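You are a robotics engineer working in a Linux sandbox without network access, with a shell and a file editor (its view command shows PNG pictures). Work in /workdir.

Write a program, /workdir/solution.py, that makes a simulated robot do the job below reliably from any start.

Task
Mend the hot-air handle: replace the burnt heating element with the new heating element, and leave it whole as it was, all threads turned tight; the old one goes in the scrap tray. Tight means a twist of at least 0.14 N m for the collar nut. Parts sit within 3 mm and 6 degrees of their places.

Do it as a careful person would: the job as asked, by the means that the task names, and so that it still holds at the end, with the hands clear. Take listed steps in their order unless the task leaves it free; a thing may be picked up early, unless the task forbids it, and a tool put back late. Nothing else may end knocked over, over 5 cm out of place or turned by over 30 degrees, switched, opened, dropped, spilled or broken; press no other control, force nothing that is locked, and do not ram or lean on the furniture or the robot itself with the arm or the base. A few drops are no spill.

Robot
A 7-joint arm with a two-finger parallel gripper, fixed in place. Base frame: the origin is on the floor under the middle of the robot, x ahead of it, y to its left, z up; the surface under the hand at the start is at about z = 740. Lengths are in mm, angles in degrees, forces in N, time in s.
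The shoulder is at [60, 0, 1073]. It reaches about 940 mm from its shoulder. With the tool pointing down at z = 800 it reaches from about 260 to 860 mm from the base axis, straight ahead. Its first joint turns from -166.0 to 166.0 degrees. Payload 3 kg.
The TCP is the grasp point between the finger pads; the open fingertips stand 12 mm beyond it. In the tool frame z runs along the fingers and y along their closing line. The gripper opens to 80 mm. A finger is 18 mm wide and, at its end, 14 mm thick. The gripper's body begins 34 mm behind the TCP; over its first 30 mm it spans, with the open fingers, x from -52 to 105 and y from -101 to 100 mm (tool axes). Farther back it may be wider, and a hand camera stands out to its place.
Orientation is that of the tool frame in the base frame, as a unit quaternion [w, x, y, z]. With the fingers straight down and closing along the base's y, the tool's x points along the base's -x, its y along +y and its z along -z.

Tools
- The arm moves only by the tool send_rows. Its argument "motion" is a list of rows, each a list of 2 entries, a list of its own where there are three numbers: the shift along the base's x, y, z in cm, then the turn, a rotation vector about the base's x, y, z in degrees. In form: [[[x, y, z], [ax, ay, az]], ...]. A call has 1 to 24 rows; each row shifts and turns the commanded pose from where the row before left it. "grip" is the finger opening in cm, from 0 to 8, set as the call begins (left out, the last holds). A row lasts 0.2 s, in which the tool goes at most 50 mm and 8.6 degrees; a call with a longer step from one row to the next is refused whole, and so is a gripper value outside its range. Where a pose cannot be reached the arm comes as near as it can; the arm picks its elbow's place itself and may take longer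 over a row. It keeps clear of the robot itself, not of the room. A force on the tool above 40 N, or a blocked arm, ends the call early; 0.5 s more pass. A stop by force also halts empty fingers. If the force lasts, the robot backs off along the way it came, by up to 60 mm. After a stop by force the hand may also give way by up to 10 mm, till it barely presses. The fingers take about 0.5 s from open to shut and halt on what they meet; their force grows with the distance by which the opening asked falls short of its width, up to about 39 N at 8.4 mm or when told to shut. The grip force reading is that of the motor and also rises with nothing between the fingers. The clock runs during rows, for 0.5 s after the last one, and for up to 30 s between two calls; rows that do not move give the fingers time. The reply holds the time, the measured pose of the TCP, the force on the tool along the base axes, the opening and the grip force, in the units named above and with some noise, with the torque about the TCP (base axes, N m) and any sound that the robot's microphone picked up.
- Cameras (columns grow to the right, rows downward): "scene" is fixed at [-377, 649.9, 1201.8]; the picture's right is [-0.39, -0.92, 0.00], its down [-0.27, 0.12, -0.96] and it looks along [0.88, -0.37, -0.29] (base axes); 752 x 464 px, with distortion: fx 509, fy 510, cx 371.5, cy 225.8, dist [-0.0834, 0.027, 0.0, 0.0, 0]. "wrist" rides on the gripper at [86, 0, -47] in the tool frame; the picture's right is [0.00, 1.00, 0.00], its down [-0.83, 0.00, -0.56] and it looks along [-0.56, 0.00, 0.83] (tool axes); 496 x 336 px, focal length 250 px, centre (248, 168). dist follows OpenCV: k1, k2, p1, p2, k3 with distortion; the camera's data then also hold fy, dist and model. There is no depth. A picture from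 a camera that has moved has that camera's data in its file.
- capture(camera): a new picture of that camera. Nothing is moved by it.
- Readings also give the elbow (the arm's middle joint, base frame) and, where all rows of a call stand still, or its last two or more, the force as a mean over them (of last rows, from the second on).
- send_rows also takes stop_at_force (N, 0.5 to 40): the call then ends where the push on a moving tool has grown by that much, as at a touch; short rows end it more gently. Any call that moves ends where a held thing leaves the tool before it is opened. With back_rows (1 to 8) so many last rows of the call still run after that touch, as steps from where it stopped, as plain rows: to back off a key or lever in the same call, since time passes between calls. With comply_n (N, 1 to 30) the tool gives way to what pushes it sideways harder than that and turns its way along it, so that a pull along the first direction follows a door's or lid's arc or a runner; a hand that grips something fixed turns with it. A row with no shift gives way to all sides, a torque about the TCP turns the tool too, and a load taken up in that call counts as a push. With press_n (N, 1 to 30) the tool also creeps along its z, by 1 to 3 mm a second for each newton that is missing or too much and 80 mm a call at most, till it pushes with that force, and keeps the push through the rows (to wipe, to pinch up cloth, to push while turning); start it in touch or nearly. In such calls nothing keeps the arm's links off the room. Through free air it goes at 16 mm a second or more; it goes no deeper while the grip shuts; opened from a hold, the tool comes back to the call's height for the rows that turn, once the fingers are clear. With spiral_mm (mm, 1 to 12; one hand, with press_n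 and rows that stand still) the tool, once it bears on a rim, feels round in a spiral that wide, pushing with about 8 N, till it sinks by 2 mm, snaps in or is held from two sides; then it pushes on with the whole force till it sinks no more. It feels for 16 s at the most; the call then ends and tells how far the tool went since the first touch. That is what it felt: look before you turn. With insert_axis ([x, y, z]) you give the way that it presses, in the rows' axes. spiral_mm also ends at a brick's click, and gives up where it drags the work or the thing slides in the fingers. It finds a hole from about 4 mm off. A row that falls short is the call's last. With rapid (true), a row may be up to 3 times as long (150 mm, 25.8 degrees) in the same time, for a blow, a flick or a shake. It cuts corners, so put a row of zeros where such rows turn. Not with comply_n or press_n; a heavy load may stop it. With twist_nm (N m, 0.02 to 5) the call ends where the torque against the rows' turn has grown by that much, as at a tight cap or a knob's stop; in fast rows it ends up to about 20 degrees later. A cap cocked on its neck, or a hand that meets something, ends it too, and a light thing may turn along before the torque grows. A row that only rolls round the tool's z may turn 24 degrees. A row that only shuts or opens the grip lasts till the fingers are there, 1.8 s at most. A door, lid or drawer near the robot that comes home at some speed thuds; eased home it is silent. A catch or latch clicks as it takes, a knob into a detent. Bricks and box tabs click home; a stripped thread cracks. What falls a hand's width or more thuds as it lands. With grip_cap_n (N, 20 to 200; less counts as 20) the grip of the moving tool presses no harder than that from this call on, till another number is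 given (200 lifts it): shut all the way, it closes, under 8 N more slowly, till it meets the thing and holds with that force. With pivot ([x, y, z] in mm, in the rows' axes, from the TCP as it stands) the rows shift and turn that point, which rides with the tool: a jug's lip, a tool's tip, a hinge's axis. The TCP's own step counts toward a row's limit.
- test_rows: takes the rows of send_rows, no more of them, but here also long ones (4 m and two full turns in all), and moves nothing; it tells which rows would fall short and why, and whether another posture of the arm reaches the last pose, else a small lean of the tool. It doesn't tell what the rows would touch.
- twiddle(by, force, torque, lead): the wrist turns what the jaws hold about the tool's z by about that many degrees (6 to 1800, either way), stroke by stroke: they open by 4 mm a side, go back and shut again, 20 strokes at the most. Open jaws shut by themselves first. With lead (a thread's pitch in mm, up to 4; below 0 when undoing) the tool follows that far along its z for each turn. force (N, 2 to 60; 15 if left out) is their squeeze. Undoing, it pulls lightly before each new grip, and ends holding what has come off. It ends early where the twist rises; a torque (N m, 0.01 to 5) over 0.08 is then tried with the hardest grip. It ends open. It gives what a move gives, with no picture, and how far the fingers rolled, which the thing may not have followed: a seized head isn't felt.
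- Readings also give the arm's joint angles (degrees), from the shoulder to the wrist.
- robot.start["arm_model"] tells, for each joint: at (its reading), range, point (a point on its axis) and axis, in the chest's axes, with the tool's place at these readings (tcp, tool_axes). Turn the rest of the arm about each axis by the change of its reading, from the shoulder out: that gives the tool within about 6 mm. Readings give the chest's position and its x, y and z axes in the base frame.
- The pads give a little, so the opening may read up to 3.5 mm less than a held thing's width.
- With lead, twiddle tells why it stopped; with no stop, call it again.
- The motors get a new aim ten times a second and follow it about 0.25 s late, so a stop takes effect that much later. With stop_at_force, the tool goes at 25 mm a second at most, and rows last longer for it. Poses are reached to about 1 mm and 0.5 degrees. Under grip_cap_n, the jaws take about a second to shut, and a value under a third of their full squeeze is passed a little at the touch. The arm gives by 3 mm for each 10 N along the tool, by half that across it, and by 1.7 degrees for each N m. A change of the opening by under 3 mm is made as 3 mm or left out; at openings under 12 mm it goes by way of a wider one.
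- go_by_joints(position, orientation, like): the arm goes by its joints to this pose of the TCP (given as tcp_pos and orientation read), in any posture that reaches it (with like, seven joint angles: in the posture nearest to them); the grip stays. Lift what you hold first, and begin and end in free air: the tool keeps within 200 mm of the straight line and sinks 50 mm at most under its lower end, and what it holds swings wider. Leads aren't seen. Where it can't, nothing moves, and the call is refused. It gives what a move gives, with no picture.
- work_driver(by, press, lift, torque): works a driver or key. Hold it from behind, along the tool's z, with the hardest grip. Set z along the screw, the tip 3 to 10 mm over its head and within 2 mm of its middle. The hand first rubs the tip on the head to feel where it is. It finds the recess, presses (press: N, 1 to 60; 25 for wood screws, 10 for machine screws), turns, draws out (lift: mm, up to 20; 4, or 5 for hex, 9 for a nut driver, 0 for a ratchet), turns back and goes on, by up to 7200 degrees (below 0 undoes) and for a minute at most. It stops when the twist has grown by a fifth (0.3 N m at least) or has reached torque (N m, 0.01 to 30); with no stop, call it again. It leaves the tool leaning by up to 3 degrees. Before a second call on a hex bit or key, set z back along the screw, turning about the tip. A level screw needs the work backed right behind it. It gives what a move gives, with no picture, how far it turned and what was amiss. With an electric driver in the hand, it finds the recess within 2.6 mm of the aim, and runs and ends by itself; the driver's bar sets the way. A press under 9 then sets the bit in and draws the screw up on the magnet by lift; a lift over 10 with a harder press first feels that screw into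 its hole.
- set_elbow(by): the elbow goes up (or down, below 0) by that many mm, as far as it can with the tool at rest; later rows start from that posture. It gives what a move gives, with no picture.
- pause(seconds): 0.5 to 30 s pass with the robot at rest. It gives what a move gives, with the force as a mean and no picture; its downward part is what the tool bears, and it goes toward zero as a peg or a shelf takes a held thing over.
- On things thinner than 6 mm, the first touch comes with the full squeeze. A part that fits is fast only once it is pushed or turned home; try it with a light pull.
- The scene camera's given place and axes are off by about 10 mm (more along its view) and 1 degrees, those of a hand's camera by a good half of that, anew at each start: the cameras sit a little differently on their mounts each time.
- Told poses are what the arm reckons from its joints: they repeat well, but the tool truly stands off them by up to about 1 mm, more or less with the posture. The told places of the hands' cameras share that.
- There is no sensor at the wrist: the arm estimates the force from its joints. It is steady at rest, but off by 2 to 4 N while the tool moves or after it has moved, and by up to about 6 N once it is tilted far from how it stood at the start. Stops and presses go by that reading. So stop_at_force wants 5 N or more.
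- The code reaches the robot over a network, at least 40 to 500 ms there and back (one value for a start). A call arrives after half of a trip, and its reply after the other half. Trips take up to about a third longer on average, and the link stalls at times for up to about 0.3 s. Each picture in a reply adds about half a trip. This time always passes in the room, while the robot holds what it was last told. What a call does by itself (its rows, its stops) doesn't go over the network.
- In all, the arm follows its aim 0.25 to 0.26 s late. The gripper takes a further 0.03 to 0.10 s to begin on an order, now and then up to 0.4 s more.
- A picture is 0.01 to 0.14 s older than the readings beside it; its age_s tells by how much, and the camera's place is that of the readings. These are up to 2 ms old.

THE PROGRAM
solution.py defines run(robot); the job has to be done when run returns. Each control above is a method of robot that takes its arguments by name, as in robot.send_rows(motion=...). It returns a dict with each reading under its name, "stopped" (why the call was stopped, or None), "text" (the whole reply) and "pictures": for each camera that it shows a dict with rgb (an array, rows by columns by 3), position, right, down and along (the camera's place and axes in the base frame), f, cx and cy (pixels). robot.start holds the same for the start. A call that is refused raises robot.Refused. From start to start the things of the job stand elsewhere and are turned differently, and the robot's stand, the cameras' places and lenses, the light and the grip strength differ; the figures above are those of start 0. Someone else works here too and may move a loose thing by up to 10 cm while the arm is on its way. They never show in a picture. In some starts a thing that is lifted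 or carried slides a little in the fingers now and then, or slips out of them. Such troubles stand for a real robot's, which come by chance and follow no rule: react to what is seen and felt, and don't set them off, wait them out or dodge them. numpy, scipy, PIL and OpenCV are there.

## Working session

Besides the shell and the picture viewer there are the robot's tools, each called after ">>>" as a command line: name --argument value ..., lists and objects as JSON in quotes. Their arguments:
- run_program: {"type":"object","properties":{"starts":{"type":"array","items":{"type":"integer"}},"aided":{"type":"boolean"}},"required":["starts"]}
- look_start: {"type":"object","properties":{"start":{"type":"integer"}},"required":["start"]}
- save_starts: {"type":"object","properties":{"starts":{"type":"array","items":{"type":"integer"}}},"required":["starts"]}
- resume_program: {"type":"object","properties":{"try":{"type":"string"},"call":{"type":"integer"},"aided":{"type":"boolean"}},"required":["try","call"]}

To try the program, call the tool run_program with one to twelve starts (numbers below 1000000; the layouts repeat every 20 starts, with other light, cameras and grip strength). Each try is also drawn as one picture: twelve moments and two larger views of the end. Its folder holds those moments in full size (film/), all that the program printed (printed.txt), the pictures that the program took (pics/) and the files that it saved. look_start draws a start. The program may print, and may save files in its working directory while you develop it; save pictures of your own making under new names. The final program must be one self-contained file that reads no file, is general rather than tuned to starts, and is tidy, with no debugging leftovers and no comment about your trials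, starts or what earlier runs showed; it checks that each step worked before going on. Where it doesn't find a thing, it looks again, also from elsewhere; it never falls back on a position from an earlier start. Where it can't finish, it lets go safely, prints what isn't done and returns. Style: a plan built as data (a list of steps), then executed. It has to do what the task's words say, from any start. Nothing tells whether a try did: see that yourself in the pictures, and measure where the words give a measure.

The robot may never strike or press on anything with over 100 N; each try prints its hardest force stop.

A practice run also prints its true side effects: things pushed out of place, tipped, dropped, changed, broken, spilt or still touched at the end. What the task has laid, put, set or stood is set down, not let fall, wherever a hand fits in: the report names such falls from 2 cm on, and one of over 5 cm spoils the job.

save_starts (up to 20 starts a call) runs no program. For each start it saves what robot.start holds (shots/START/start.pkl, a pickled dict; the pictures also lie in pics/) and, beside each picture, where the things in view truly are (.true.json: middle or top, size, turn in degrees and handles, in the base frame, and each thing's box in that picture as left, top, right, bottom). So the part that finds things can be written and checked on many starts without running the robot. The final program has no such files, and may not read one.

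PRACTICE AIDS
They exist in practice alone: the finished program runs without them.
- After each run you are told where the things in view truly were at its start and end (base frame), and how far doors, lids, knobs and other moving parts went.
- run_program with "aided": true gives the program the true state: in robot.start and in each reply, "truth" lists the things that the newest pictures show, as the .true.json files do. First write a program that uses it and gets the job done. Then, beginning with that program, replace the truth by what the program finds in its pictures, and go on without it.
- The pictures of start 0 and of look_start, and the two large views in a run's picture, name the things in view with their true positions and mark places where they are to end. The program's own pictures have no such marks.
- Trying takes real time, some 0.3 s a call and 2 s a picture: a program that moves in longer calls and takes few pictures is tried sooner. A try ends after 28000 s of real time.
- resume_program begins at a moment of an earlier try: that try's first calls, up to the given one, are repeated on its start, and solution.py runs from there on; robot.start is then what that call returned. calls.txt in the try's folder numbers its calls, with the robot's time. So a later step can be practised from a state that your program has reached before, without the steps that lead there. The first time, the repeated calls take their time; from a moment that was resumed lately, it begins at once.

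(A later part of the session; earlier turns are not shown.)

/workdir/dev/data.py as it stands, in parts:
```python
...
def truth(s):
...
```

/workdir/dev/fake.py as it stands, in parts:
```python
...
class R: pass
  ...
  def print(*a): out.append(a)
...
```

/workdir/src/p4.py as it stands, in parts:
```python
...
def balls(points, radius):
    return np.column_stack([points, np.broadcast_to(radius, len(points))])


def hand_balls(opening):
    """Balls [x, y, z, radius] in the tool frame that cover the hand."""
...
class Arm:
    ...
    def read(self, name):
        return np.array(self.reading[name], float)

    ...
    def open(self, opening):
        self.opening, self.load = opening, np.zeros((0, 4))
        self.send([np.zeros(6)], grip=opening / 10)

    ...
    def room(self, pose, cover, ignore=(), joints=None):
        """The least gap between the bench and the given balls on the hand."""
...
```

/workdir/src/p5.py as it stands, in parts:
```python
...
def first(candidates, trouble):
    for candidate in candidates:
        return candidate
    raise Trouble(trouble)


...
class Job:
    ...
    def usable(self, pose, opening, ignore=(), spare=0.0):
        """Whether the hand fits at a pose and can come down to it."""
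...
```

```bash
cd /workdir; cat src/p4.py
```

```text
# ---------------------------------------------------------------- the arm

CAMERA_PLACE, CAMERA_AXIS = np.array([86.0, 0.0, -47.0]), unit([-0.56, 0.0, 0.83])
JOINT_MARGIN = 7.0


def balls(points, radius):
    return np.column_stack([points, np.broadcast_to(radius, len(points))])


def hand_balls(opening):
    """Balls [x, y, z, radius] in the tool frame that cover the hand."""
    finger = np.vstack([balls(lattice([-9, -3, 3, 9], [0, 7, 14], [12, 5, -2, -10]), 1.0),
                        balls(lattice([-10, 0, 10], [0, 10, 20], [-20]), 3.0),
                        balls(lattice([-10, 0, 10], [0, 14, 27], [-32]), 3.0)]) + [0, opening / 2, 0, 0]
    along = np.linspace(-100, 100, 17)
    body = np.vstack([lattice([-24, 0, 24], along, [-34]), lattice([-32, 32], along, [-55, -78, -100]),
                      lattice([0], [-101, 101], [-55, -78, -100]), lattice([-52, -40], [-17, 0, 17], [-45, -66, -87]),
                      lattice([70, 88, 105], [-13, 13], [-36, -54, -72]), lattice([50, 70], [-10, 10], [-70, -110])])
    return np.vstack([finger, finger * [1, -1, 1, 1], balls(body, 5.0), [[0, 0, -120, 62]]])


class Arm:
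    """Moves the hand along ways that are checked against the joints and the bench."""

    def __init__(self, robot):
        self.robot, self.kinematics = robot, Kinematics(robot.start)
        self.reading, self.sounds = robot.start, []
        self.bench, self.mount = None, np.zeros(6)
        self.pose = np.zeros(5)
        self.opening, self.load = 80.0, np.zeros((0, 4))
        self.take_over()

    # ---- readings

    def read(self, name):
        return np.array(self.reading[name], float)

    @property
    def tcp(self):
        return self.read("tcp_pos")

    @property
    def axes(self):
        return Rotation.from_quat(np.roll(self.read("orientation"), -1)).as_matrix()

    @property
    def width(self):
        return self.reading["gripper_width"]

    @property
    def lift(self):
        """The upward force on the hand."""
        return self.reading["ft_force"][2]

    def take_over(self):
        """Aim at where the hand is."""
        self.aim, self.aim_axes = self.tcp, self.axes
        yaw = self.pose[3] + wrap(bearing(self.axes[:, 1]) - 90 - self.pose[3])
        self.pose = make_pose(self.tcp, yaw, np.degrees(np.arctan2(self.axes[:, 2] @ heading(yaw), -self.axes[2, 2])))

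    def look(self, camera="wrist"):
        picture = self.robot.capture(camera=camera)["pictures"][camera]
        return View(picture, self.mount) if camera == "wrist" else View(picture)

    # ---- plain moves

    def send(self, rows, **options):
        """Run rows of [shift, turn]; returns False if they were stopped."""
        motion = [[[float(x) / 10 for x in row[:3]], [float(x) for x in row[3:]]] for row in rows]
        self.reading = self.robot.send_rows(motion=motion, **options)
        self.sounds.append(str(self.reading.get("heard") or ""))
        if self.reading["stopped"]:
            self.take_over()
        return not self.reading["stopped"]

    def row_to(self, point, axes):
        row = np.round(np.r_[point - self.aim, turn_between(self.aim_axes, axes)], 1)
        self.aim, self.aim_axes = self.aim + row[:3], rotation(row[3:]) @ self.aim_axes
        return row

    def slide(self, goal, step=35.0, turn_step=7.0, **options):
        """Go straight to a pose; returns False if the hand was stopped on the way."""
        poses = list(steps_between(self.pose, goal, step, turn_step)) + [goal]
        for first in range(0, len(poses), 24):
            rows = [self.row_to(pose[:3], tool_axes(pose)) for pose in poses[first:first + 24]]
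            self.pose = poses[first + len(rows) - 1].copy()
            if not self.send(rows, **options):
                return False
        return True

    def go(self, goal, step=35.0, **options):
        """Go straight to a pose where nothing should be in the way."""
        if not self.slide(goal, step, **options) or np.linalg.norm(self.tcp - goal[:3]) > 8:
            raise Trouble(f"the hand did not get where it was sent ({self.reading['stopped']})")

    def rise(self, height, step=15.0):
        self.go(moved(self.pose, UP * height), step)

    def trim(self, tolerance=0.25):
        """Take out what is left between the pose asked for and the pose read."""
        for _ in range(3):
            shift, turn = self.pose[:3] - self.tcp, turn_between(self.axes, tool_axes(self.pose))
            if np.linalg.norm(shift) < tolerance and np.linalg.norm(turn) < 0.3:
                return
            self.send([self.row_to(self.aim + shift, rotation(turn) @ self.aim_axes), np.zeros(6)])

    def rest(self):
        self.send([np.zeros(6)] * 2)

    def open(self, opening):
        self.opening, self.load = opening, np.zeros((0, 4))
        self.send([np.zeros(6)], grip=opening / 10)

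    def close(self, force):
        self.send([np.zeros(6)], grip=0, grip_cap_n=force)
        self.opening = self.width
        return self.width

    # ---- planned moves

    def room(self, pose, cover, ignore=(), joints=None):
        """The least gap between the bench and the given balls on the hand."""
        placed = balls(pose[:3] + cover[:, :3] @ tool_axes(pose).T, cover[:, 3])
        if joints is not None:
            placed = np.vstack([placed, self.kinematics.links(joints)])
        gaps = placed[:, 2] - TABLE
        if self.bench is not None:
            gaps = np.minimum(gaps, self.bench.clearance(placed[:, :3], ignore))
        return (gaps - placed[:, 3]).min()

    def track(self, joints, way, cover, ignore=(), spare=10.0):
        """The joints at the end of a way, or None where it is blocked or out of reach."""
        for start, goal in zip(way, way[1:]):
            straight_up = goal[2] > start[2] and np.allclose(np.delete(goal - start, 2), 0)
            for pose in steps_between(start, goal, 20, 7):
                joints = self.kinematics.solve(pose, joints)
                if joints is None or self.kinematics.margin(joints) < JOINT_MARGIN:
                    return None
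                needed = min(spare, 0.2 * np.linalg.norm(pose - way[0]), 0.2 * np.linalg.norm(pose - way[-1]))
                if not straight_up and self.room(pose, cover, ignore, joints) < needed:
                    return None
        return joints

    def find_way(self, start, joints, goal, cover):
        """The lowest way between two poses and the joints at its end, or None."""
        goal = make_pose(goal[:3], start[3] + wrap(goal[3] - start[3]), goal[4])
        low = min(start[2], goal[2])
        for height in sorted({min(low + lift, TRAVEL_HEIGHT) for lift in (0, 40, 90, 150, 220, 330)}):
            way = [start] + [moved(end, UP * (height - end[2])) for end in (start, goal) if end[2] < height] + [goal]
            end_joints = self.track(joints, way, cover)
            if end_joints is not None:
                return way, end_joints
        return None

    def overhead(self, pose):
        """A pose with the fingers down, above everything and near the given one."""
        offset = (pose[:3] - self.kinematics.shoulder) * [1, 1, 0]
        point = self.kinematics.shoulder + unit(offset) * np.clip(np.linalg.norm(offset), 420, 680)
        return make_pose(at_height(point, TRAVEL_HEIGHT), pose[3])

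    def entry(self, goal, cover):
        """An overhead pose with its joints from which the goal is reached, and the joints there; or None."""
        for twist in (0, 50, -50):
            top = moved(self.overhead(goal), yaw=twist)
            joints = self.kinematics.upright_posture(top)
            if joints is None or self.kinematics.margin(joints) < JOINT_MARGIN:
                continue
            end_joints = self.track(joints, [top, goal], cover[:1] * 0 - [0, 0, 0, 1e3])
            found = end_joints is not None and self.find_way(top, joints, goal, cover)
            if found:
                return top, joints, found[1]
        return None

    def travel(self, goal):
        """Go to a pose in free air, by way of a fresh posture overhead if need be."""
        cover = np.vstack([hand_balls(self.opening), self.load])
        if self.follow(goal, cover):
            return
        entry = self.entry(goal, cover)
        if entry is None:
            raise Trouble("a place is out of the arm's reach")
        if self.pose[2] < TRAVEL_HEIGHT - 5 and not self.follow(self.overhead(self.pose), cover):
            self.rise(min(80, TRAVEL_HEIGHT - self.pose[2]))
            self.go(self.overhead(self.pose))
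        self.change_posture(*entry[:2])
        if not self.follow(goal, cover):
            raise Trouble("no free way was found")

    def follow(self, goal, cover):
        found = self.find_way(self.pose, self.read("joint angles"), goal, cover)
        for pose in found[0][1:] if found else ():
            self.go(pose)
        return bool(found)

    def change_posture(self, pose, joints, halvings=2):
        quaternion = np.roll(Rotation.from_matrix(tool_axes(pose)).as_quat(), 1)
        try:
            self.reading = self.robot.go_by_joints(position=pose[:3].tolist(), orientation=quaternion.tolist(), like=joints.tolist())
        except self.robot.Refused as refusal:
            if not halvings:
                raise Trouble(f"the arm could not change its posture ({refusal})") from None
            middle = (self.read("joint angles") + joints) / 2
            tcp, tool, _, _ = self.kinematics.forward(middle)
            self.change_posture(self.overhead(make_pose(tcp, bearing(tool[:, 1]) - 90)), middle, halvings - 1)
            return self.change_posture(pose, joints, halvings - 1)
        self.pose, self.aim, self.aim_axes = pose.copy(), pose[:3].copy(), tool_axes(pose)
        if self.reading["stopped"]:
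            self.take_over()
            raise Trouble(f"the arm was stopped ({self.reading['stopped']})")

    def near(self, pose):
        """The same pose, with its yaw counted from the hand's."""
        return make_pose(pose[:3], self.pose[3] + wrap(pose[3] - self.pose[3]), pose[4])
```

```bash
cd /workdir; cat src/p5.py; cat dev/harness.py dev/build.sh dev/fake.py
```

```text
# ---------------------------------------------------------------- the job

# Views of the bench: ahead of the handle, to its left, height, and yaw, as seen from the robot.
SURVEY = [(-110, 0, 1070, 0), (-40, 120, 1050, -55), (-40, -120, 1050, 55),
          (0, 0, 975, 70), (0, 0, 975, 0), (0, 0, 975, -70)]

# Parts that stand on the handle: the heights of foot, grip and top there, the
# width at the grip, the widest radius, and how far up the part is free.
Part = namedtuple("Part", "name foot grip top width radius free_after")
BARREL = Part("barrel", SHOULDER, TABLE + 164, NOZZLE_TOP, 22.0, 19.5, 70)
SLEEVE = Part("sleeve", SHOULDER, TABLE + 155, TABLE + 172, 18.0, 9.5, 65)
OLD_ELEMENT = Part("old element", SOCKET_TOP - PIN_LENGTH, TABLE + 155, TABLE + 169, 15.0, 8.0, 20)

GENTLE, FIRM = 20, 30
NUT_TILT, NUT_OPENING = 60.0, 55.0
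PICK_TILT = -45.0


def first(candidates, trouble):
    for candidate in candidates:
        return candidate
    raise Trouble(trouble)


def fingertip_drop(tilt):
    """How far below the TCP the fingers end."""
    return 12 * np.cos(np.radians(tilt)) + 9 * abs(np.sin(np.radians(tilt)))


class Job:
    """The steps of the repair, and what has been found out so far."""

    def __init__(self, robot):
        self.robot, self.arm = robot, Arm(robot)
        self.base = at_height(self.arm.kinematics.shoulder, TABLE)
        self.bench = None
        self.taken_at, self.parked_at = {}, {}

    # ---- looking

    def searching_views(self):
        for camera in ("scene", "wrist"):
            yield View(self.robot.start["pictures"][camera])
        for facing in (0, 45, 90, 135, -45, -90, -135):
            self.arm.travel(make_pose(at_height(self.base + 430 * heading(facing), TRAVEL_HEIGHT + 80), facing))
            yield self.arm.look()
            yield self.arm.look("scene")

    def survey_view(self, handle, ahead, left, height, yaw):
        facing = bearing(handle - self.base)
        point = at_height(handle + ahead * heading(facing) + left * heading(facing + 90), height)
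        self.arm.travel(make_pose(point, facing + yaw))
        return self.arm.look()

    def find_handle(self):
        places = square_grid(self.base, 860, 6)
        places = places[np.abs(np.linalg.norm(places - self.base, axis=1) - 590) < 270]
        for view in self.searching_views():
            place = spot_handle(view, places)
            if place is not None:
                views = [self.survey_view(place, *SURVEY[0])]
                place = spot_handle(views[0], square_grid(place, 120, 3))
            if place is None:
                continue
            views += [self.survey_view(place, *where) for where in SURVEY[1:]]
            mount, handle, yaw, share = calibrate(views, place)
            if share > 0.6:
                facing = bearing(handle - self.base)
                self.arm.mount = mount
                self.arm.bench = self.bench = Bench(handle, facing + wrap(yaw - facing, 90))
                self.bench.stand("stack", handle, 12, NOZZLE_TOP)
                return self.bench.update(views)
        raise Trouble("the handle was not found")

    def survey(self):
        self.bench.update([self.survey_view(self.bench.handle, *where) for where in SURVEY])

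    def usable(self, pose, opening, ignore=(), spare=0.0):
        """Whether the hand fits at a pose and can come down to it."""
        cover = hand_balls(opening)
        if self.arm.room(pose, cover, ignore) < spare:
            return False
        above = moved(pose, UP * 40)
        entry = self.arm.entry(above, cover)
        return entry is not None and self.arm.track(entry[2], [above, pose], cover, ignore, 0) is not None

    def look_at(self, points, yaw, leeway, ignore, tilt=0):
        """A close picture of some points, taken as nearly as may be toward the given heading."""
        middle, cover = np.mean(points, 0), hand_balls(self.arm.opening)
        options = lattice([120, 160, 210, 270], range(-leeway, leeway + 1, 15), [-20, 0, 20, 35])
        for distance, twist, lean in sorted(options, key=lambda o: o[0] + 0.7 * abs(o[1]) + abs(o[2] - tilt)):
            pose = make_pose(middle, yaw + twist, lean)
            axes = tool_axes(pose)
            pose[:3] -= axes @ (CAMERA_PLACE + CAMERA_AXIS * distance)
            rays = np.linspace(points, np.tile(pose[:3] + axes @ CAMERA_PLACE, (len(points), 1)), 40)[2:].reshape(-1, 3)
            if (self.arm.room(pose, cover) > 12 and self.bench.clearance(rays, ignore).min() > 0
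                    and self.arm.entry(pose, cover)):
                self.arm.travel(pose)
                return self.arm.look()
        return None

    # ---- holding

    def grip(self, width, force, what):
        found = self.arm.close(force)
        if abs(found - width) > 2.5:
            self.arm.open(width + 16)
            raise Trouble(f"{what} was not between the fingers")

    def check_hold(self, width, what):
        if abs(self.arm.width - width) > 2.5:
            raise Trouble(f"{what} has slipped out of the fingers")

    def come_down(self, pose, opening):
        """Bring the open fingers down round something."""
        self.arm.travel(moved(pose, UP * 40))
        self.arm.open(opening)
        if not self.arm.slide(self.arm.near(pose), 5, stop_at_force=10):
            self.arm.rise(40)
            raise Trouble("the fingers met something on their way down")
        self.arm.trim()

    def touch_down(self, pose, doubt):
        """Lower what is held until it bears; `pose` is where that should be."""
        arm = self.arm
        pose = arm.near(pose)
        if arm.slide(moved(pose, UP * doubt), 5, stop_at_force=8):
            return not arm.slide(moved(pose, -UP * (doubt + 3)), 0.7, stop_at_force=5)
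        return True

    # ---- the collar nut

    def nut_pose(self, swing, height):
        facing = bearing(self.bench.handle - self.base)
        return make_pose(at_height(self.bench.handle, height), facing + swing, NUT_TILT)

    def nut_standoff(self, swing):
        pose = self.nut_pose(swing, NUT_TOP + 15)
        return moved(pose, -70 * tool_axes(pose)[:, 2])

    def nut_sweep(self):
        """The widest swing of the hand round the nut that the arm and the bench allow."""
        cover = hand_balls(NUT_OPENING)
        for low, high in ((20, 120), (30, 110), (45, 100), (-110, -30)):
            middle = (low + high) / 2
            way = [self.nut_standoff(middle)] + [self.nut_pose(swing, NUT_TOP - 5) for swing in (middle, low, high)]
            entry = self.arm.entry(way[0], cover)
            if entry and self.arm.track(entry[2], way, cover, ("grip", "stack"), 0) is not None:
                return low, high
        raise Trouble("there is no room to turn the collar nut")

    def reach_nut(self, swing, height):
        self.arm.travel(self.nut_standoff(swing))
        self.arm.open(NUT_OPENING)
        if not self.arm.slide(self.arm.near(self.nut_pose(swing, height)), 5, stop_at_force=12):
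            self.leave_nut()
            raise Trouble("the fingers met something on their way to the nut")

    def leave_nut(self):
        self.arm.open(NUT_OPENING)
        self.arm.go(moved(self.arm.pose, 20 * UP - 70 * tool_axes(self.arm.pose)[:, 2]), 15)

    def unscrew_nut(self):
        arm, (low, high) = self.arm, self.nut_sweep()
        height = NUT_TOP - 5.5
        self.reach_nut((low + high) / 2, height)
        for _ in range(2000 // (high - low)):
            arm.go(arm.near(self.nut_pose(low, height)))
            arm.trim()
            self.grip(2 * NUT_RADIUS - 0.5, FIRM, "the collar nut")
            rise = NUT_PITCH * (high - low) / 360
            arm.slide(moved(arm.pose, UP * rise, high - low))
            height = min(height + rise, NUT_TOP)
            before = arm.tcp[2]
            arm.slide(moved(arm.pose, UP * 3.5))
            free = arm.tcp[2] - before > 2
            print("pull", round(arm.tcp[2] - before, 1), arm.reading["ft_force"])
            arm.slide(moved(arm.pose, -UP * 3.5))
            if free:
                return self.leave_nut()
            arm.open(NUT_OPENING)
        self.leave_nut()
        raise Trouble("the collar nut does not come loose")

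    # ---- barrel, sleeve and old element

    def take_off(self, part, top_below):
        """Lift a part off the handle from above."""
        arm, bench = self.arm, self.bench
        poses = (make_pose(at_height(bench.handle, part.grip), bench.yaw + twist) for twist in (0, 30, -30, 60, -60))
        pose = first((p for p in poses if self.usable(p, part.width + 20, ("stack",))), f"the {part.name} is out of reach")
        self.come_down(pose, part.width + 20)
        self.grip(part.width, GENTLE, f"the {part.name}")
        self.taken_at[part.name] = make_pose(arm.tcp, pose[3])
        arm.look()
        if not arm.slide(moved(arm.pose, UP * 12), 2, stop_at_force=30):
            arm.open(part.width + 20)
            raise Trouble(f"the {part.name} does not come off")
        arm.rise(part.free_after, 10)
        bench.stand("stack", bench.handle, 10, top_below)
        self.carry(part)
        self.check_hold(part.width, f"the {part.name}")
        arm.look()

    def carry(self, part):
        self.arm.load = balls(lattice([0], [0], np.linspace(0, part.grip - part.foot - 4, 5)), part.radius)

    def park(self, part):
        """Stand the held part on a free spot, away from the new element."""
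        arm, bench = self.arm, self.bench
        height = TABLE + part.grip - part.foot
        liked = bench.handle + np.array([-140, -90]) @ bench.axes

        def cost(spot):
            crowding = max(0, 190 - np.linalg.norm(spot - bench.element[0])) if bench.element else 0
            return np.linalg.norm(spot - liked) + 4 * crowding + 3 * max(0, 380 - np.linalg.norm(spot - self.base))

        poses = (make_pose(at_height(spot, height), bench.yaw + twist)
                 for spot in sorted(bench.free_spots(35), key=cost) for twist in (0, 90, -90))
        pose = first((p for p in poses if self.usable(p, part.width + 20, spare=20) or
                      self.arm.room(p, hand_balls(part.width + 20)) > 1e9), f"there is no place for the {part.name}")
        arm.travel(moved(pose, UP * 40))
        self.check_hold(part.width, f"the {part.name}")
        arm.look()
        if not self.touch_down(pose, 4):
            raise Trouble(f"the {part.name} found no table under it")
        print("touch", arm.tcp - pose[:3], arm.reading["ft_force"])
        self.parked_at[part.name] = make_pose(arm.tcp, pose[3])
        arm.open(part.width + 20)
        arm.look()
        arm.rise(50)
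        bench.stand(part.name, at_height(arm.tcp, TABLE), part.radius, TABLE + part.top - part.foot)
        arm.look()

    def scrap_old_element(self):
        """Lean the old element on the tray's floor, and let it lie down there."""
        arm, bench, part = self.arm, self.bench, OLD_ELEMENT
        if bench.tray is None:
            self.survey()
        if bench.tray is None:
            raise Trouble("the scrap tray was not found")
        centre, yaw = bench.tray

        def poses():
            for tilt, twist, ahead, left in sorted(lattice([-40, -30, -20], range(0, 360, 30), [-20, 0, 20], [-12, 0, 12]),
                                                   key=lambda o: o[0] + abs(wrap(o[1], 180)) / 4 + abs(o[2]) / 4 + abs(o[3]) / 2):
                middle = at_height(centre + ahead * heading(yaw) + left * heading(yaw + 90), TRAY_FLOOR)
                pose = make_pose(middle - 27 * heading(yaw + twist) + UP * 1.5, yaw + twist, tilt)
                lying = np.linspace(pose[:3], middle + 27 * heading(yaw + twist), 5) + UP * 10
                if bench.clearance(lying, ("tray floor",)).min() > 11:
                    yield moved(pose, -(part.grip - part.foot) * tool_axes(pose)[:, 2])

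        pose = first((p for p in poses() if self.usable(p, part.width + 10, spare=3)), "the scrap tray is out of reach")
        arm.travel(moved(pose, UP * 45))
        self.check_hold(part.width, "the old element")
        arm.look()
        self.touch_down(pose, 4)
        print("touch", arm.tcp - pose[:3], arm.reading["ft_force"], pose)
        arm.open(part.width + 10)
        arm.rise(60)
        arm.look()

    # ---- the new element

    def measure_element(self):
        """The lying element's middle and axis, from two close pictures."""
        centre, yaw = self.bench.element
        ends = np.array([centre + k * 24 * heading(yaw) for k in (-1, 0, 1)]) + 4 * UP
        views = [self.look_at(ends, self.bench.yaw, 180, ("element",))]
        if views[0] is None:
            raise Trouble("the new element cannot be seen from near by")
        facing = self.arm.pose[3]
        for side in sorted((75, -75), key=lambda side: abs(wrap(facing + side - self.bench.yaw))):
            view = self.look_at(ends, facing + side, 30, ("element",))
            if view is not None:
                views.append(view)
                break
        centre, axis, share = fit_lying_element(views, centre, yaw)
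        print("element", centre, bearing(axis), axis[2], share, len(views))
        self.bench.lay_element(centre, bearing(axis))
        return views, centre, axis

    def pick_pose(self, centre, pin_yaw):
        """The leaning grip from which the element can be turned upright."""
        return make_pose(at_height(centre + heading(pin_yaw), TABLE + fingertip_drop(PICK_TILT) + 1.3), pin_yaw + 180, PICK_TILT)

    def any_grips(self, centre, yaw):
        """Grips for the lying element, the plainest first: pose, opening, and where along it."""
        options = lattice([0, 15, -15, 28, -28], [0, 15, -15, 30, -30, 45, -45], [0, 8, -8, 15, -15], [0, 180], [0, 3.5])
        for skew, tilt, along, flip, lift in sorted(options, key=lambda o: abs(o[0]) + abs(o[1]) / 3 + abs(o[2]) / 2 + 4 * o[4]):
            opening = (2 * BODY_RADIUS + 24 * abs(np.sin(np.radians(skew)))) / np.cos(np.radians(skew)) + 8
            height = TABLE + fingertip_drop(tilt) + 1.5 + lift
            pose = make_pose(at_height(centre + along * heading(yaw), height), yaw + skew + flip, tilt)
            aligned = at_height(pose[:3], centre[2] + 3) + np.outer(np.linspace(-28, 28, 7) - along, heading(yaw + skew))
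            if skew == 0 or self.bench.clearance(aligned, ("element", "mat")).min() > BODY_RADIUS:
                yield pose, opening, along, skew

    def relay_element(self, centre, axis):
        """Lay the element where the leaning grip has room."""
        arm, bench, pin_yaw = self.arm, self.bench, bearing(axis)
        grip, opening, along, skew = first((g for g in self.any_grips(centre, pin_yaw) if self.usable(g[0], g[1], ("element",), 0.4)),
                                           "there is no room to grip the new element")
        liked = bench.handle + np.array([-110, 130]) @ bench.axes

        def layings():
            for spot in sorted(bench.free_spots(45), key=lambda s: np.linalg.norm(s - liked) + abs(np.linalg.norm(s - self.base) - 540)):
                for twist in (-90, 90, -60, 60, -120, 120, 180, -30, 30, 0):
                    new_yaw = bearing(spot - self.base) + twist
                    pose = make_pose(at_height(spot + along * heading(new_yaw), grip[2] - centre[2] + TABLE + BODY_RADIUS),
                                     grip[3] - skew - pin_yaw + new_yaw, grip[4])
                    pick = self.pick_pose(spot, new_yaw)
                    if (self.bench.clearance(pick[:3] + hand_balls(24)[:, :3] @ tool_axes(pick).T, ("element",)).min() > 25
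                            and self.usable(pick, 24, ("element",)) and self.usable(pose, 24, ("element",))):
                        yield pose, spot, new_yaw

        pose, spot, new_yaw = first(layings(), "there is no free place to lay the new element")
        print("grip", grip, opening, along, skew, "lay", pose)
        self.come_down(grip, opening)
        self.grip(2 * BODY_RADIUS, GENTLE, "the new element")
        arm.look()
        bench.take("element")
        arm.rise(40, 8)
        arm.load = balls([[0, 0, 0]], 36)
        arm.travel(moved(pose, UP * 40))
        self.check_hold(2 * BODY_RADIUS, "the new element")
        arm.look()
        self.touch_down(pose, 2)
        print("touch", arm.tcp - pose[:3], arm.reading["ft_force"])
        arm.open(24)
        arm.rise(45)
        bench.lay_element(spot + UP * BODY_RADIUS, new_yaw)


PLAN = [
    ("find the handle and map the bench", Job.find_handle),
    ("unscrew the collar nut", Job.unscrew_nut),
    ("lift off the barrel with the nut", Job.take_off, BARREL, SLEEVE.top),
    ("stand the barrel aside", Job.park, BARREL),
    ("lift off the sleeve", Job.take_off, SLEEVE, OLD_ELEMENT.top),
    ("stand the sleeve aside", Job.park, SLEEVE),
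    ("pull out the burnt element", Job.take_off, OLD_ELEMENT, SOCKET_TOP),
    ("lay the burnt element in the scrap tray", Job.scrap_old_element),
]


def run(robot):
    warnings.simplefilter("ignore", RuntimeWarning)
    job = Job(robot)
    for index, (title, step, *arguments) in enumerate(PLAN):
        try:
            step(job, *arguments)
        except Trouble as trouble:
            print(f"Stopped: {trouble}. Not done: " + "; ".join(left[0] for left in PLAN[index:]) + ".")
            return


# ======== dev harness
import pickle, os, sys, time, traceback, builtins
np.set_printoptions(precision=1, suppress=True, linewidth=200)
class Rec:
    def __init__(s, robot, replay=None):
        s.r = robot; s.calls = []; s.replay = replay or []
        s.start = s.replay[0][2] if s.replay else robot.start
        s.calls.append(('start', {}, s.start)); s.Refused = robot.Refused; s.log = open('log.txt', 'w')
    def __getattr__(s, name):
        def f(**k):
            n = len(s.calls)
            if n < len(s.replay):
                assert s.replay[n][0] == name, (n, name, s.replay[n][0])
                r = s.replay[n][2]
            else:
                try: r = getattr(s.r, name)(**k)
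                except s.Refused as e:
                    s.log.write(f'{n} {name} REFUSED {e}\n'); raise
            s.calls.append((name, k, r))
            fr = sys._getframe(1); st = []
            while fr and len(st) < 6:
                if fr.f_code.co_name not in ('run', '_run', '<module>', 'send', 'follow'): st.append(fr.f_code.co_name)
                else:
                    if fr.f_code.co_name in ('run', '_run'): break
                fr = fr.f_back
            kk = {a: b for a, b in k.items() if a not in ('motion', 'position', 'orientation', 'like')}
            if name == 'capture':
                tr = [(t['name'][:12], t['centre'], t['yaw'], t.get('tilt')) for t in r.get('truth') or [] if any(w in t['name'] for w in ('element', 'nut', 'barrel', 'sleeve'))]
                s.log.write(f"{n} PIC {'<'.join(st)} {tr}\n")
            else:
                s.log.write(f"{n} t{r['t']} {'<'.join(st)} {kk} p{r['tcp_pos']} F{r['ft_force']} Tz{r['ft_torque'][2]} w{r['gripper_width']} q{np.int32(r['joint angles'])} {r['stopped'] or ''} {r.get('heard') or ''}\n")
            s.log.flush(); return r
        return f
_run = run
def run(robot):
    replay = pickle.load(open(REPLAY[0] + '/calls.pkl', 'rb'))[:REPLAY[1] + 1] if REPLAY else None
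    rec = Rec(robot, replay)
    def pr(*a):
        rec.log.write('## ' + ' '.join(str(x) for x in a) + '\n')
        if a and str(a[0]).startswith(SHOW): builtins.print(*a)
    globals()['print'] = pr
    try: _run(rec)
    except Exception: builtins.print(traceback.format_exc()[-900:])
    finally:
        if hasattr(robot, 'send_rows'): pickle.dump(rec.calls, open('calls.pkl', 'wb'))
REPLAY = None
SHOW = ('Stopped', 'Retry')
#!/bin/bash
# build.sh [extra.py]: solution.py = sources + harness + extra
cd /workdir; cat src/p1.py src/p2.py src/p3.py src/p4.py src/p5.py dev/harness.py $1 > solution.py; python -m py_compile solution.py
"""kinematic stand-in for planning tests"""
import sys,pickle; sys.path.insert(0,'/workdir/dev')
from data import *
exec(''.join(open(f'/workdir/src/p{i}.py').read() for i in (1,2,3,4,5)))
warnings.simplefilter('ignore'); np.set_printoptions(precision=0,suppress=True,linewidth=200)
import time
class R: pass
def job_for(s):
    r=R(); r.start=start(s); j=Job(r)
    V=[View(load(s,'v%d'%i)['pic'],CAL[s][:6]) for i in range(6)]; H=at_height(CAL[s][6:8],TABLE); f=bearing(H-j.base)
    j.bench=j.arm.bench=Bench(H,f+wrap(CAL[s][8]-f,90)); j.bench.stand('stack',H,12,NOZZLE_TOP); j.bench.update(V)
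    a=j.arm; a.moves=[]
    def nop(*x,**k): return True
    def travel(p): a.pose=p.copy(); a.moves.append(p); a.reading=dict(a.reading,tcp_pos=p[:3])
    a.travel=travel; a.slide=lambda p,*x,**k:(travel(p),True)[1]; a.go=lambda p,*x,**k:travel(p); a.trim=a.look=a.open=nop; j.grip=j.check_hold=nop
    j.touch_down=lambda p,d:(travel(p),True)[1]
    return j
CAL=pickle.load(open('/workdir/dev/cal.pkl','rb'))
if __name__=='__main__':
  out=[]
  import builtins
  def print(*a): out.append(a)
  for s in map(int,sys.argv[1:] or range(20)):
    t=time.time(); j=job_for(s); b=j.bench; o=[s,round(np.linalg.norm(b.handle-j.base))]; L=lambda p:np.r_[(p[:3]-b.handle)@b.axes.T,wrap(p[3]-b.yaw),p[4]]
    try:
        o.append(j.nut_sweep())
        j.take_off(BARREL,912); j.park(BARREL); o+=['B',L(j.parked_at['barrel'])]
        j.take_off(SLEEVE,909); j.park(SLEEVE); o+=['S',L(j.parked_at['sleeve'])]
        j.take_off(OLD_ELEMENT,861); j.scrap_old_element(); o+=['T',L(out[-1][3])]
        e=truth(s)['new heating element']; c=np.array(e['centre'],float); c[2]=max(c[2],747.5); j.relay_element(c,heading(e['yaw']+90)); g=out[-2]; o+=['G',L(g[1]),round(g[2]),g[3],g[4],'lay',L(g[6])]
    except Trouble as e: o.append(e)
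    builtins.print(*o,round(time.time()-t,1))
```

```bash
cd /workdir; cat dev/data.py; python -c "
import sys; sys.path.insert(0,'dev')
from data import *
for k,v in truth(0).items(): print(k,v)
"; cat dev/vis.py dev/mont.py; cat dev/f4.py
```

```text
import pickle,glob,numpy as np
def rdir(s): return f'/workdir/runs/{"014" if s<10 else "015"}_start{s}/'
def load(s,n): return pickle.load(open(rdir(s)+n+'.pkl','rb'))
def start(s): return pickle.load(open(f'/workdir/shots/{s}/start.pkl','rb'))
def truth(s):
    T={}
    for n in ['v0','v1','v2','v3','v4','v5','s5','v6']:
        for t in load(s,n)['truth']:
            k=t['name']
            if k=='parts mat' and t['size'][0]<100: k='mat'
            T[k]=t
    return T
steel barrel {'name': 'steel barrel', 'centre': [327.0, 426.0, 896.0], 'size': [27.0, 27.0, 76.0], 'yaw': -45.0, 'tilt': 0, 'foot_top_z': [858.0, 934.0]}
new heating element {'name': 'new heating element', 'centre': [224.0, 421.0, 747.0], 'size': [15.0, 15.0, 55.0], 'yaw': 5.0, 'tilt': 90, 'foot_top_z': [740.0, 755.0]}
collar nut {'name': 'collar nut', 'centre': [327.0, 426.0, 856.0], 'size': [38.0, 38.0, 19.0], 'yaw': -45.0, 'tilt': 0, 'foot_top_z': [846.0, 865.0]}
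scrap {'name': 'scrap', 'top': [454.0, 408.0, 744.0], 'size': [79.0, 114.0], 'yaw': -48.0}
washer {'name': 'washer', 'centre': [436.0, 92.0, 752.0], 'size': [18.0, 17.0, 2.0], 'yaw': -45.0, 'tilt': 0, 'foot_top_z': [751.0, 753.0]}
scrap tray {'name': 'scrap tray', 'centre': [454.0, 408.0, 754.0], 'size': [85.0, 120.0, 28.0], 'yaw': -48.0, 'tilt': 0, 'foot_top_z': [740.0, 768.0]}
mat {'name': 'parts mat', 'centre': [365.0, 554.0, 752.0], 'size': [64.0, 64.0, 24.0], 'yaw': -39.0, 'tilt': 0, 'foot_top_z': [740.0, 764.0]}
new screen {'name': 'new screen', 'centre': [449.0, 194.0, 752.0], 'size': [124.0, 59.0, 2.0], 'yaw': -45.0, 'tilt': 0, 'foot_top_z': [751.0, 753.0]}
open smartphone {'name': 'open smartphone', 'centre': [512.0, 257.0, 754.0], 'size': [124.0, 59.0, 7.0], 'yaw': -45.0, 'tilt': 0, 'foot_top_z': [751.0, 758.0]}
parts mat {'name': 'parts mat', 'centre': [486.0, 231.0, 745.0], 'size': [156.0, 330.0, 11.0], 'yaw': -45.0, 'tilt': 0, 'foot_top_z': [740.0, 751.0]}
leaflet {'name': 'leaflet', 'centre': [552.0, 586.0, 873.0], 'size': [420.0, 193.0, 265.0], 'yaw': -44.0, 'tilt': 0, 'foot_top_z': [740.0, 1005.0]}
red silicone pad {'name': 'red silicone pad', 'centre': [575.0, 320.0, 753.0], 'size': [124.0, 59.0, 4.0], 'yaw': -45.0, 'tilt': 0, 'foot_top_z': [751.0, 755.0]}
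end fence {'name': 'end fence', 'centre': [500.0, 68.0, 750.0], 'size': [31.0, 76.0, 20.0], 'yaw': 135.0, 'tilt': 0, 'foot_top_z': [740.0, 760.0]}
import sys; sys.path.insert(0,'/workdir/dev')
from lib import *; from data import *
from scipy.optimize import least_squares
from scipy.ndimage import map_coordinates
np.set_printoptions(precision=2,suppress=True,linewidth=200)
def unit(v): v=np.asarray(v,float); return v/np.linalg.norm(v,axis=-1,keepdims=True)
class View:
    def __init__(s,pic,mount=np.zeros(6)):
        s.rgb=pic['rgb'].astype(np.float32); s.pic=pic
        s.C0=np.array(pic['position'],float); s.R0=Rot.from_matrix(np.array([pic['right'],pic['down'],pic['along']]).T).as_matrix()
        s.f=np.array([pic['f'],pic.get('fy') or pic['f']]); s.dist=pic.get('dist',[0]*5)
        s.c=np.array([pic['cx'],pic['cy']])-0.5; s.mount(mount)
    def mount(s,x):
        s.C=s.C0+s.R0@x[:3]; s.R=s.R0@Rot.from_rotvec(x[3:],degrees=True).as_matrix(); return s
    def px(s,P):
        q=(np.asarray(P,float)-s.C)@s.R; n=q[...,:2]/np.maximum(q[...,2:],1e-3); r2=np.minimum((n**2).sum(-1,keepdims=True),4)
        return n*(1+s.dist[0]*r2+s.dist[1]*r2**2)*s.f+s.c
    def at(s,uv,img=None):
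        img=s.rgb if img is None else img
        sh=uv.shape[:-1]; m=uv.reshape(-1,2).astype(np.float32); n=len(m); m=np.resize(m,(-(-n//1024),1024,2))
        o=cv2.remap(img,m,None,cv2.INTER_LINEAR,borderMode=cv2.BORDER_CONSTANT,borderValue=(np.nan,)*4)
        return o.reshape((-1,)+img.shape[2:])[:n].reshape(sh+img.shape[2:])
def sides(view,c,a,s0,s1,r,n=8):
    e=view.C-c; e=e-a*(e@a); k=r/np.linalg.norm(e); e=unit(e); w=np.cross(a,e)
    s=np.linspace(s0,s1,n)[:,None]*a+c
    o=[g*w*np.sqrt(1-k*k)+k*e for g in (1,-1)]
    return np.vstack([s+r*x for x in o]),np.tile(a,(2*n,1)),np.repeat(o,n,0)
def arc(view,c,a,r,t0,t1,n=12):
    e=view.C-c; e=unit(e-a*(e@a)); w=np.cross(a,e); t=np.radians(np.linspace(t0,t1,n))[:,None]
    o=np.cos(t)*e+np.sin(t)*w
    return c+r*o,np.cross(a,o),o
def line(p,q,out,n=12):
    return np.linspace(p,q,n),np.tile(unit(q-p),(n,1)),np.tile(out,(n,1))
def find_edges(view,P,T,N,gain,reach):
    uv=view.px(P); t=unit(view.px(P+0.3*T)-uv); n=t[:,::-1]*[1,-1]; n*=np.where(((view.px(P+0.3*N)-uv)*n).sum(1)<0,-1,1)[:,None]
    s=np.arange(-reach-1,reach+1.01,0.25)
    prof=view.at(uv[:,None,None]+s[None,:,None,None]*n[:,None,None]+np.array([-1,0,1])[None,None,:,None]*t[:,None,None]).mean(2)
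    d=prof[:,:-6]-prof[:,6:]; sm=s[3:-3]
    g=np.linalg.norm(d,axis=2)/1.7 if gain is None else d@np.array(gain,float)
    ok=np.isfinite(g).all(1); g=np.nan_to_num(g); i=g.argmax(1); pk=g.max(1)
    w=np.maximum(g-0.6*pk[:,None],0)*(np.abs(sm-sm[i][:,None])<1.6)
    off=(w*sm).sum(1)/np.maximum(w.sum(1),1e-6)
    return uv+n*off[:,None],n,ok*np.clip(pk/20-0.3,0,1)*(np.abs(sm[i])<reach)
def fit(views,model,x0,prior,reaches=(6,3,2),draw=None):
    x=np.array(x0,float); x0=x.copy()
    for reach in reaches:
        obs=[[find_edges(v,*e,reach) for e in model(v,x)] for v in views]
        def res(x):
            return np.concatenate([w*((v.px(e[0])-uv)*n).sum(1) for v,o in zip(views,obs) for e,(uv,n,w) in zip(model(v,x),o)])
        sc=reach/6
        r=least_squares(lambda x:np.r_[res(x),(x-x0)/prior*sc],x,loss='cauchy',f_scale=sc,max_nfev=20); x=r.x
    e=res(x); w=np.concatenate([o[2] for ob in obs for o in ob])
    if draw is not None:
        for v,o in zip(views,obs):
            im=cv2.resize(v.pic['rgb'][:,:,::-1],None,fx=4,fy=4,interpolation=cv2.INTER_CUBIC); al=[]
            for ee,(uv,n,ww) in zip(model(v,x),o):
                for p,q,k in zip(v.px(ee[0]),uv,ww):
                    if np.abs(p).max()<2000: cv2.circle(im,tuple(np.int32(p*4+2)),2,(0,0,255),-1); al.append(p*4)
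                    if k>0: cv2.circle(im,tuple(np.int32(q*4+2)),1,(0,255,0),-1)
            lo=np.maximum(np.min(al,0)-30,0).astype(int); hi=(np.max(al,0)+30).astype(int); draw.append(im[lo[1]:hi[1],lo[0]:hi[0]][::-1,::-1])
    return x,(w*(np.abs(e)<0.7*w)).sum()/len(w),np.median(np.abs(e[w>0.9]))
def sheet(ims,out,cols=4,maxw=1700):
    h=max(i.shape[0] for i in ims); w=max(i.shape[1] for i in ims)
    ims=[cv2.copyMakeBorder(np.ascontiguousarray(i),0,h-i.shape[0],0,w-i.shape[1],0) for i in ims]
    while len(ims)%cols: ims.append(ims[0]*0)
    m=np.vstack([np.hstack(ims[i:i+cols]) for i in range(0,len(ims),cols)]); k=min(1,maxw/max(m.shape[:2]))
    cv2.imwrite(out,cv2.resize(m,None,fx=k,fy=k,interpolation=cv2.INTER_AREA))
import sys,cv2,numpy as np
# mont.py out cols scale rot files...
out,cols,sc,rot=sys.argv[1],int(sys.argv[2]),float(sys.argv[3]),int(sys.argv[4])
ims=[]
for f in sys.argv[5:]:
    crop=None
    if '@' in f: f,c=f.split('@'); crop=list(map(int,c.split(',')))
    im=cv2.imread(f)
    if crop: im=im[crop[1]:crop[3],crop[0]:crop[2]]
    if rot: im=im[::-1,::-1]
    im=cv2.resize(im,None,fx=sc,fy=sc,interpolation=cv2.INTER_CUBIC if sc>1 else cv2.INTER_AREA)
    cv2.putText(im,'/'.join(f.split('/')[-2:])[-28:],(4,14),0,.45,(0,0,255),1)
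    ims.append(im)
h=max(i.shape[0] for i in ims); w=max(i.shape[1] for i in ims)
ims=[cv2.copyMakeBorder(i,0,h-i.shape[0],0,w-i.shape[1],0) for i in ims]
while len(ims)%cols: ims.append(ims[0]*0)
cv2.imwrite(out,np.vstack([np.hstack(ims[i:i+cols]) for i in range(0,len(ims),cols)]))
from fake import *
from vis import sheet
ims=[]
for s in (15,10,5,11,35,30,8,25):
    st=start(s); K=Kinematics(st); v=View(st['pictures']['scene']); q=np.array(st['joint angles'])
    if s<20 and s in (5,11,8):
        d=load(s,'s5'); v=View(d['pic']); R=Rotation.from_quat(np.roll(d['ori'],-1)).as_matrix(); q=K.upright_posture(make_pose(d['tcp'],bearing(R[:,1])-90))
    tcp,tool,_,_=K.forward(q); hb=hand_balls(80); B=np.vstack([K.links(q),balls(tcp+hb[:,:3]@tool.T,hb[:,3]*(hb[:,3]>10))])
    im=v.rgb.astype(np.uint8)[:,:,::-1].copy()
    for b in B:
        z=(b[:3]-v.place)@v.axes[:,2]
        if z>50: cv2.circle(im,tuple(np.int32(v.pixels(b[:3]))),int(b[3]*v.focal[0]/z),(0,0,255),1)
    ims.append(im)
sheet(ims,'m0.png',2,1850)
```

View /workdir/start0/pics/000_scene.png

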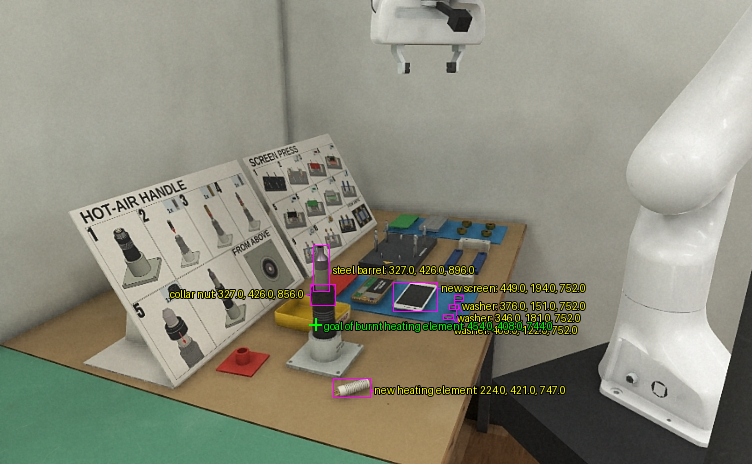

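```bash
cd /workdir; python - <<'E'
import re
p='src/p4.py'; s=open(p).read()
s=s.replace("""    return np.vstack([finger, finger * [1, -1, 1, 1], balls(body, 5.0), [[0, 0, -120, 62]]])""",
"""    flange = [[0, 0, -120, 56], [45, 45, -122, 28], [0, 65, -122, 28], [0, -90, -110, 22], [38, 0, -88, 12]]
    return np.vstack([finger, finger * [1, -1, 1, 1], balls(body, 5.0), flange])""")
open(p,'w').write(s)
p='src/p5.py'; s=open(p).read()
s=s.replace("""        pose = first((p for p in poses if self.usable(p, part.width + 20, spare=20) or
                      self.arm.room(p, hand_balls(part.width + 20)) > 1e9), f"there is no place for the {part.name}")""",
"""        pose = first((p for p in poses if self.usable(p, part.width + 20, spare=20)), f"there is no place for the {part.name}")""")
open(p,'w').write(s)
E
cd dev; time python fake.py; cd ..; bash dev/build.sh
```

```text
0 502 (20, 120) B [-110. -110.    0.    0.] S [-190.  230.    0.    0.] T [  77. -102.   -2.  -40.] G [-66.  81.  50. -45.] 23 15.0 0.0 lay [-84. 235. 159. -45.] 1.2
1 533 (20, 120) B [-130.  -90.    0.    0.] S [-190.   30.   90.    0.] T [  58. -101.    4.  -40.] G [ 90. 154.  48.  15.] 38 8.0 -28.0 lay [-128.  102.  102.   15.] 1.2
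2 600 (20, 120) B [-150.  -90.    0.    0.] S [-90.  50.   0.   0.] T [  75. -102.   -2.  -40.] G [ 96.   2. 134.   0.] 23 -8.0 0.0 lay [-115.  136.  -48.    0.] 1.0
3 534 (20, 120) B [-130.  -90.    0.    0.] S [-190.   30.   90.    0.] T [ 59. -99.   9. -40.] G [113.  84.   3.   0.] 23 0.0 0.0 lay [-90. 110.  99.   0.] 0.9
4 691 (30, 110) B [-150.  -90.    0.    0.] S [-170.   70.    0.    0.] T [  57.  -97. -122.  -40.] G [ 36. 115. -68.  15.] 38 15.0 28.0 lay [-159.  220.  136.   15.] 2.1
5 580 (20, 120) B [-150.  -90.    0.    0.] S [-90.  50.   0.   0.] T [  54. -105.    4.  -40.] there is no free place to lay the new element 24.9
6 477 (20, 120) B [-90. -90.   0.   0.] S [-150.  130.    0.    0.] T [  66. -100.    4.  -40.] G [ 38. 105. 151. -45.] 23 -8.0 0.0 lay [-34. 237. 124. -45.] 1.1
7 660 (20, 120) B [-150.  -90.    0.    0.] S [-130.   70.    0.    0.] T [ 52. -97. -35. -40.] G [ 53.  59. 101. -30.] 30 -15.0 -15.0 lay [-179.  122.  126.  -30.] 1.3
8 455 (20, 120) B [-130.  110.    0.    0.] S [-190.  230.   90.    0.] T [  76. -102.    6.  -40.] G [-106.  -81.  -62.  -15.] 23 0.0 0.0 lay [-70. 230. -11. -15.] 1.2
9 627 (20, 120) B [-190. -110.   90.    0.] S [-190.  130.    0.    0.] T [  30. -103. -144.  -40.] G [-90. -31.  78.  15.] 30 -15.0 -15.0 lay [-96. 124. 156.  15.] 0.9
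10 556 (20, 120) B [-150.  -90.    0.    0.] S [-150.   70.    0.    0.] T [ 59. -99.  -7. -40.] there is no free place to lay the new element 21.9
11 600 (20, 120) B [-150.  -90.    0.    0.] S [-130.   70.    0.    0.] T [ 88. -93.   0. -40.] G [121.   7.  -7. -15.] 23 0.0 0.0 lay [-190.  110.  -73.  -15.] 1.2
12 563 (20, 120) B [-170. -110.   90.    0.] S [-150.  230.    0.    0.] T [  58. -100.    5.  -40.] G [-89.  36.  82. -45.] 23 -15.0 0.0 lay [-96. 123. -26. -45.] 1.1
13 674 (20, 120) B [-150.  -90.    0.    0.] S [-90.  50.   0.   0.] T [  61.  -84. -123.  -40.] there is no room to grip the new element 2.1
14 627 (20, 120) B [-190. -110.   90.    0.] S [-150.  230.    0.    0.] T [  56. -107.  -30.  -40.] G [-80.  40. -53.   0.] 23 -8.0 0.0 lay [-145.  104.  126.    0.] 0.9
15 496 (20, 120) B [-110.  -90.    0.    0.] S [-130.   70.    0.    0.] T [ 70. -93.  -4. -40.] G [112.  -4. -37.   0.] 30 0.0 15.0 lay [-110.  130.   93.    0.] 0.8
16 501 (20, 120) B [-110.  -50.    0.    0.] S [-170.   70.   90.    0.] T [  68. -105.   -2.  -30.] there is no room to grip the new element 1.3
17 675 (20, 120) B [-130.  -90.    0.    0.] S [-190.  -10.   90.    0.] T [  93. -107.  150.  -30.] G [  84.    1. -168.    0.] 23 0.0 0.0 lay [-170.   90.  123.    0.] 1.1
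18 612 (20, 120) B [ 10. 110. -90.   0.] S [-190.  130.    0.    0.] T [ 112.  -79. -117.  -40.] G [-122.  -29.   69.    0.] 23 0.0 0.0 lay [-150.   90.  -60.    0.] 0.9
19 611 (20, 120) B [-130.  -90.    0.    0.] S [-190.  -10.   90.    0.] T [ 69. -99.   6. -30.] G [125. 171.  27.   0.] 23 0.0 0.0 lay [-110.  130.  121.    0.] 0.9
real	1m8.701s
user	1m6.231s
sys	0m0.462s
```

>>> run_program --starts '[0]' --aided true

```text
start 0: the program ran to its end; ended at 35 s after 18 calls; force stops 0; side effects: none; picture: runs/017_start0/film.png
truly, at the start (base frame, mm): steel barrel middle [327.0, 426.0, 896.0], turned -45.0 degrees; new heating element middle [224.0, 421.0, 747.0], turned 5.0 degrees; collar nut middle [327.0, 426.0, 856.0], turned -45.0 degrees; scrap top [454.0, 408.0, 744.0], turned -48.0 degrees; new screen middle [449.0, 194.0, 752.0], turned -45.0 degrees; washer middle [376.0, 151.0, 752.0], turned -45.0 degrees; washer middle [346.0, 181.0, 752.0], turned -45.0 degrees; washer middle [406.0, 122.0, 752.0], turned -45.0 degrees
truly, at the end (base frame, mm): steel barrel middle [327.0, 426.0, 896.0], turned -45.0 degrees; new heating element middle [224.0, 421.0, 747.0], turned 5.0 degrees; collar nut middle [327.0, 426.0, 856.0], turned -45.0 degrees; scrap tray middle [454.0, 408.0, 754.0], turned -48.0 degrees; parts mat middle [365.0, 554.0, 752.0], turned -39.0 degrees; washer middle [346.0, 181.0, 752.0], turned -45.0 degrees; open smartphone middle [512.0, 257.0, 754.0], turned -45.0 degrees; leaflet middle [552.0, 586.0, 873.0], turned -44.0 degrees; parts mat middle [486.0, 231.0, 745.0], turned -45.0 degrees; new screen middle [449.0, 194.0, 752.0], turned -45.0 degrees; red silicone pad middle [575.0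, 320.0, 753.0], turned -45.0 degrees; washer middle [376.0, 151.0, 752.0], turned -45.0 degrees; washer middle [406.0, 122.0, 752.0], turned -45.0 degrees; washer middle [436.0, 92.0, 752.0], turned -45.0 degrees; end fence middle [500.0, 68.0, 750.0], turned 135.0 degrees
90, in run
    step(job, *arguments)
    ~~~~^^^^^^^^^^^^^^^^^
  File "solution.py", line 909, in unscrew_nut
    arm.trim()
    ~~~~~~~~^^
  File "solution.py", line 630, in trim
    self.send([self.row_to(self.aim + shift, rotation(turn) @ self.aim_axes), np.zeros(6)])
    ~~~~~~~~~^^^^^^^^^^^^^^^^^^^^^^^^^^^^^^^^^^^^^^^^^^^^^^^^^^^^^^^^^^^^^^^^^^^^^^^^^^^^^^
  File "solution.py", line 595, in send
    self.reading = self.robot.send_rows(motion=motion, **options)
                   ~~~~~~~~~~~~~~~~~~~~^^^^^^^^^^^^^^^^^^^^^^^^^^
  File "solution.py", line 1111, in f
    try: r = getattr(s.r, name)(**k)
             ~~~~~~~~~~~~~~~~~~^^^^^
    return self._answer()
           ~~~~~~~~~~~~^^
Refused: row 1 steps farther than a row can; nothing moved
```

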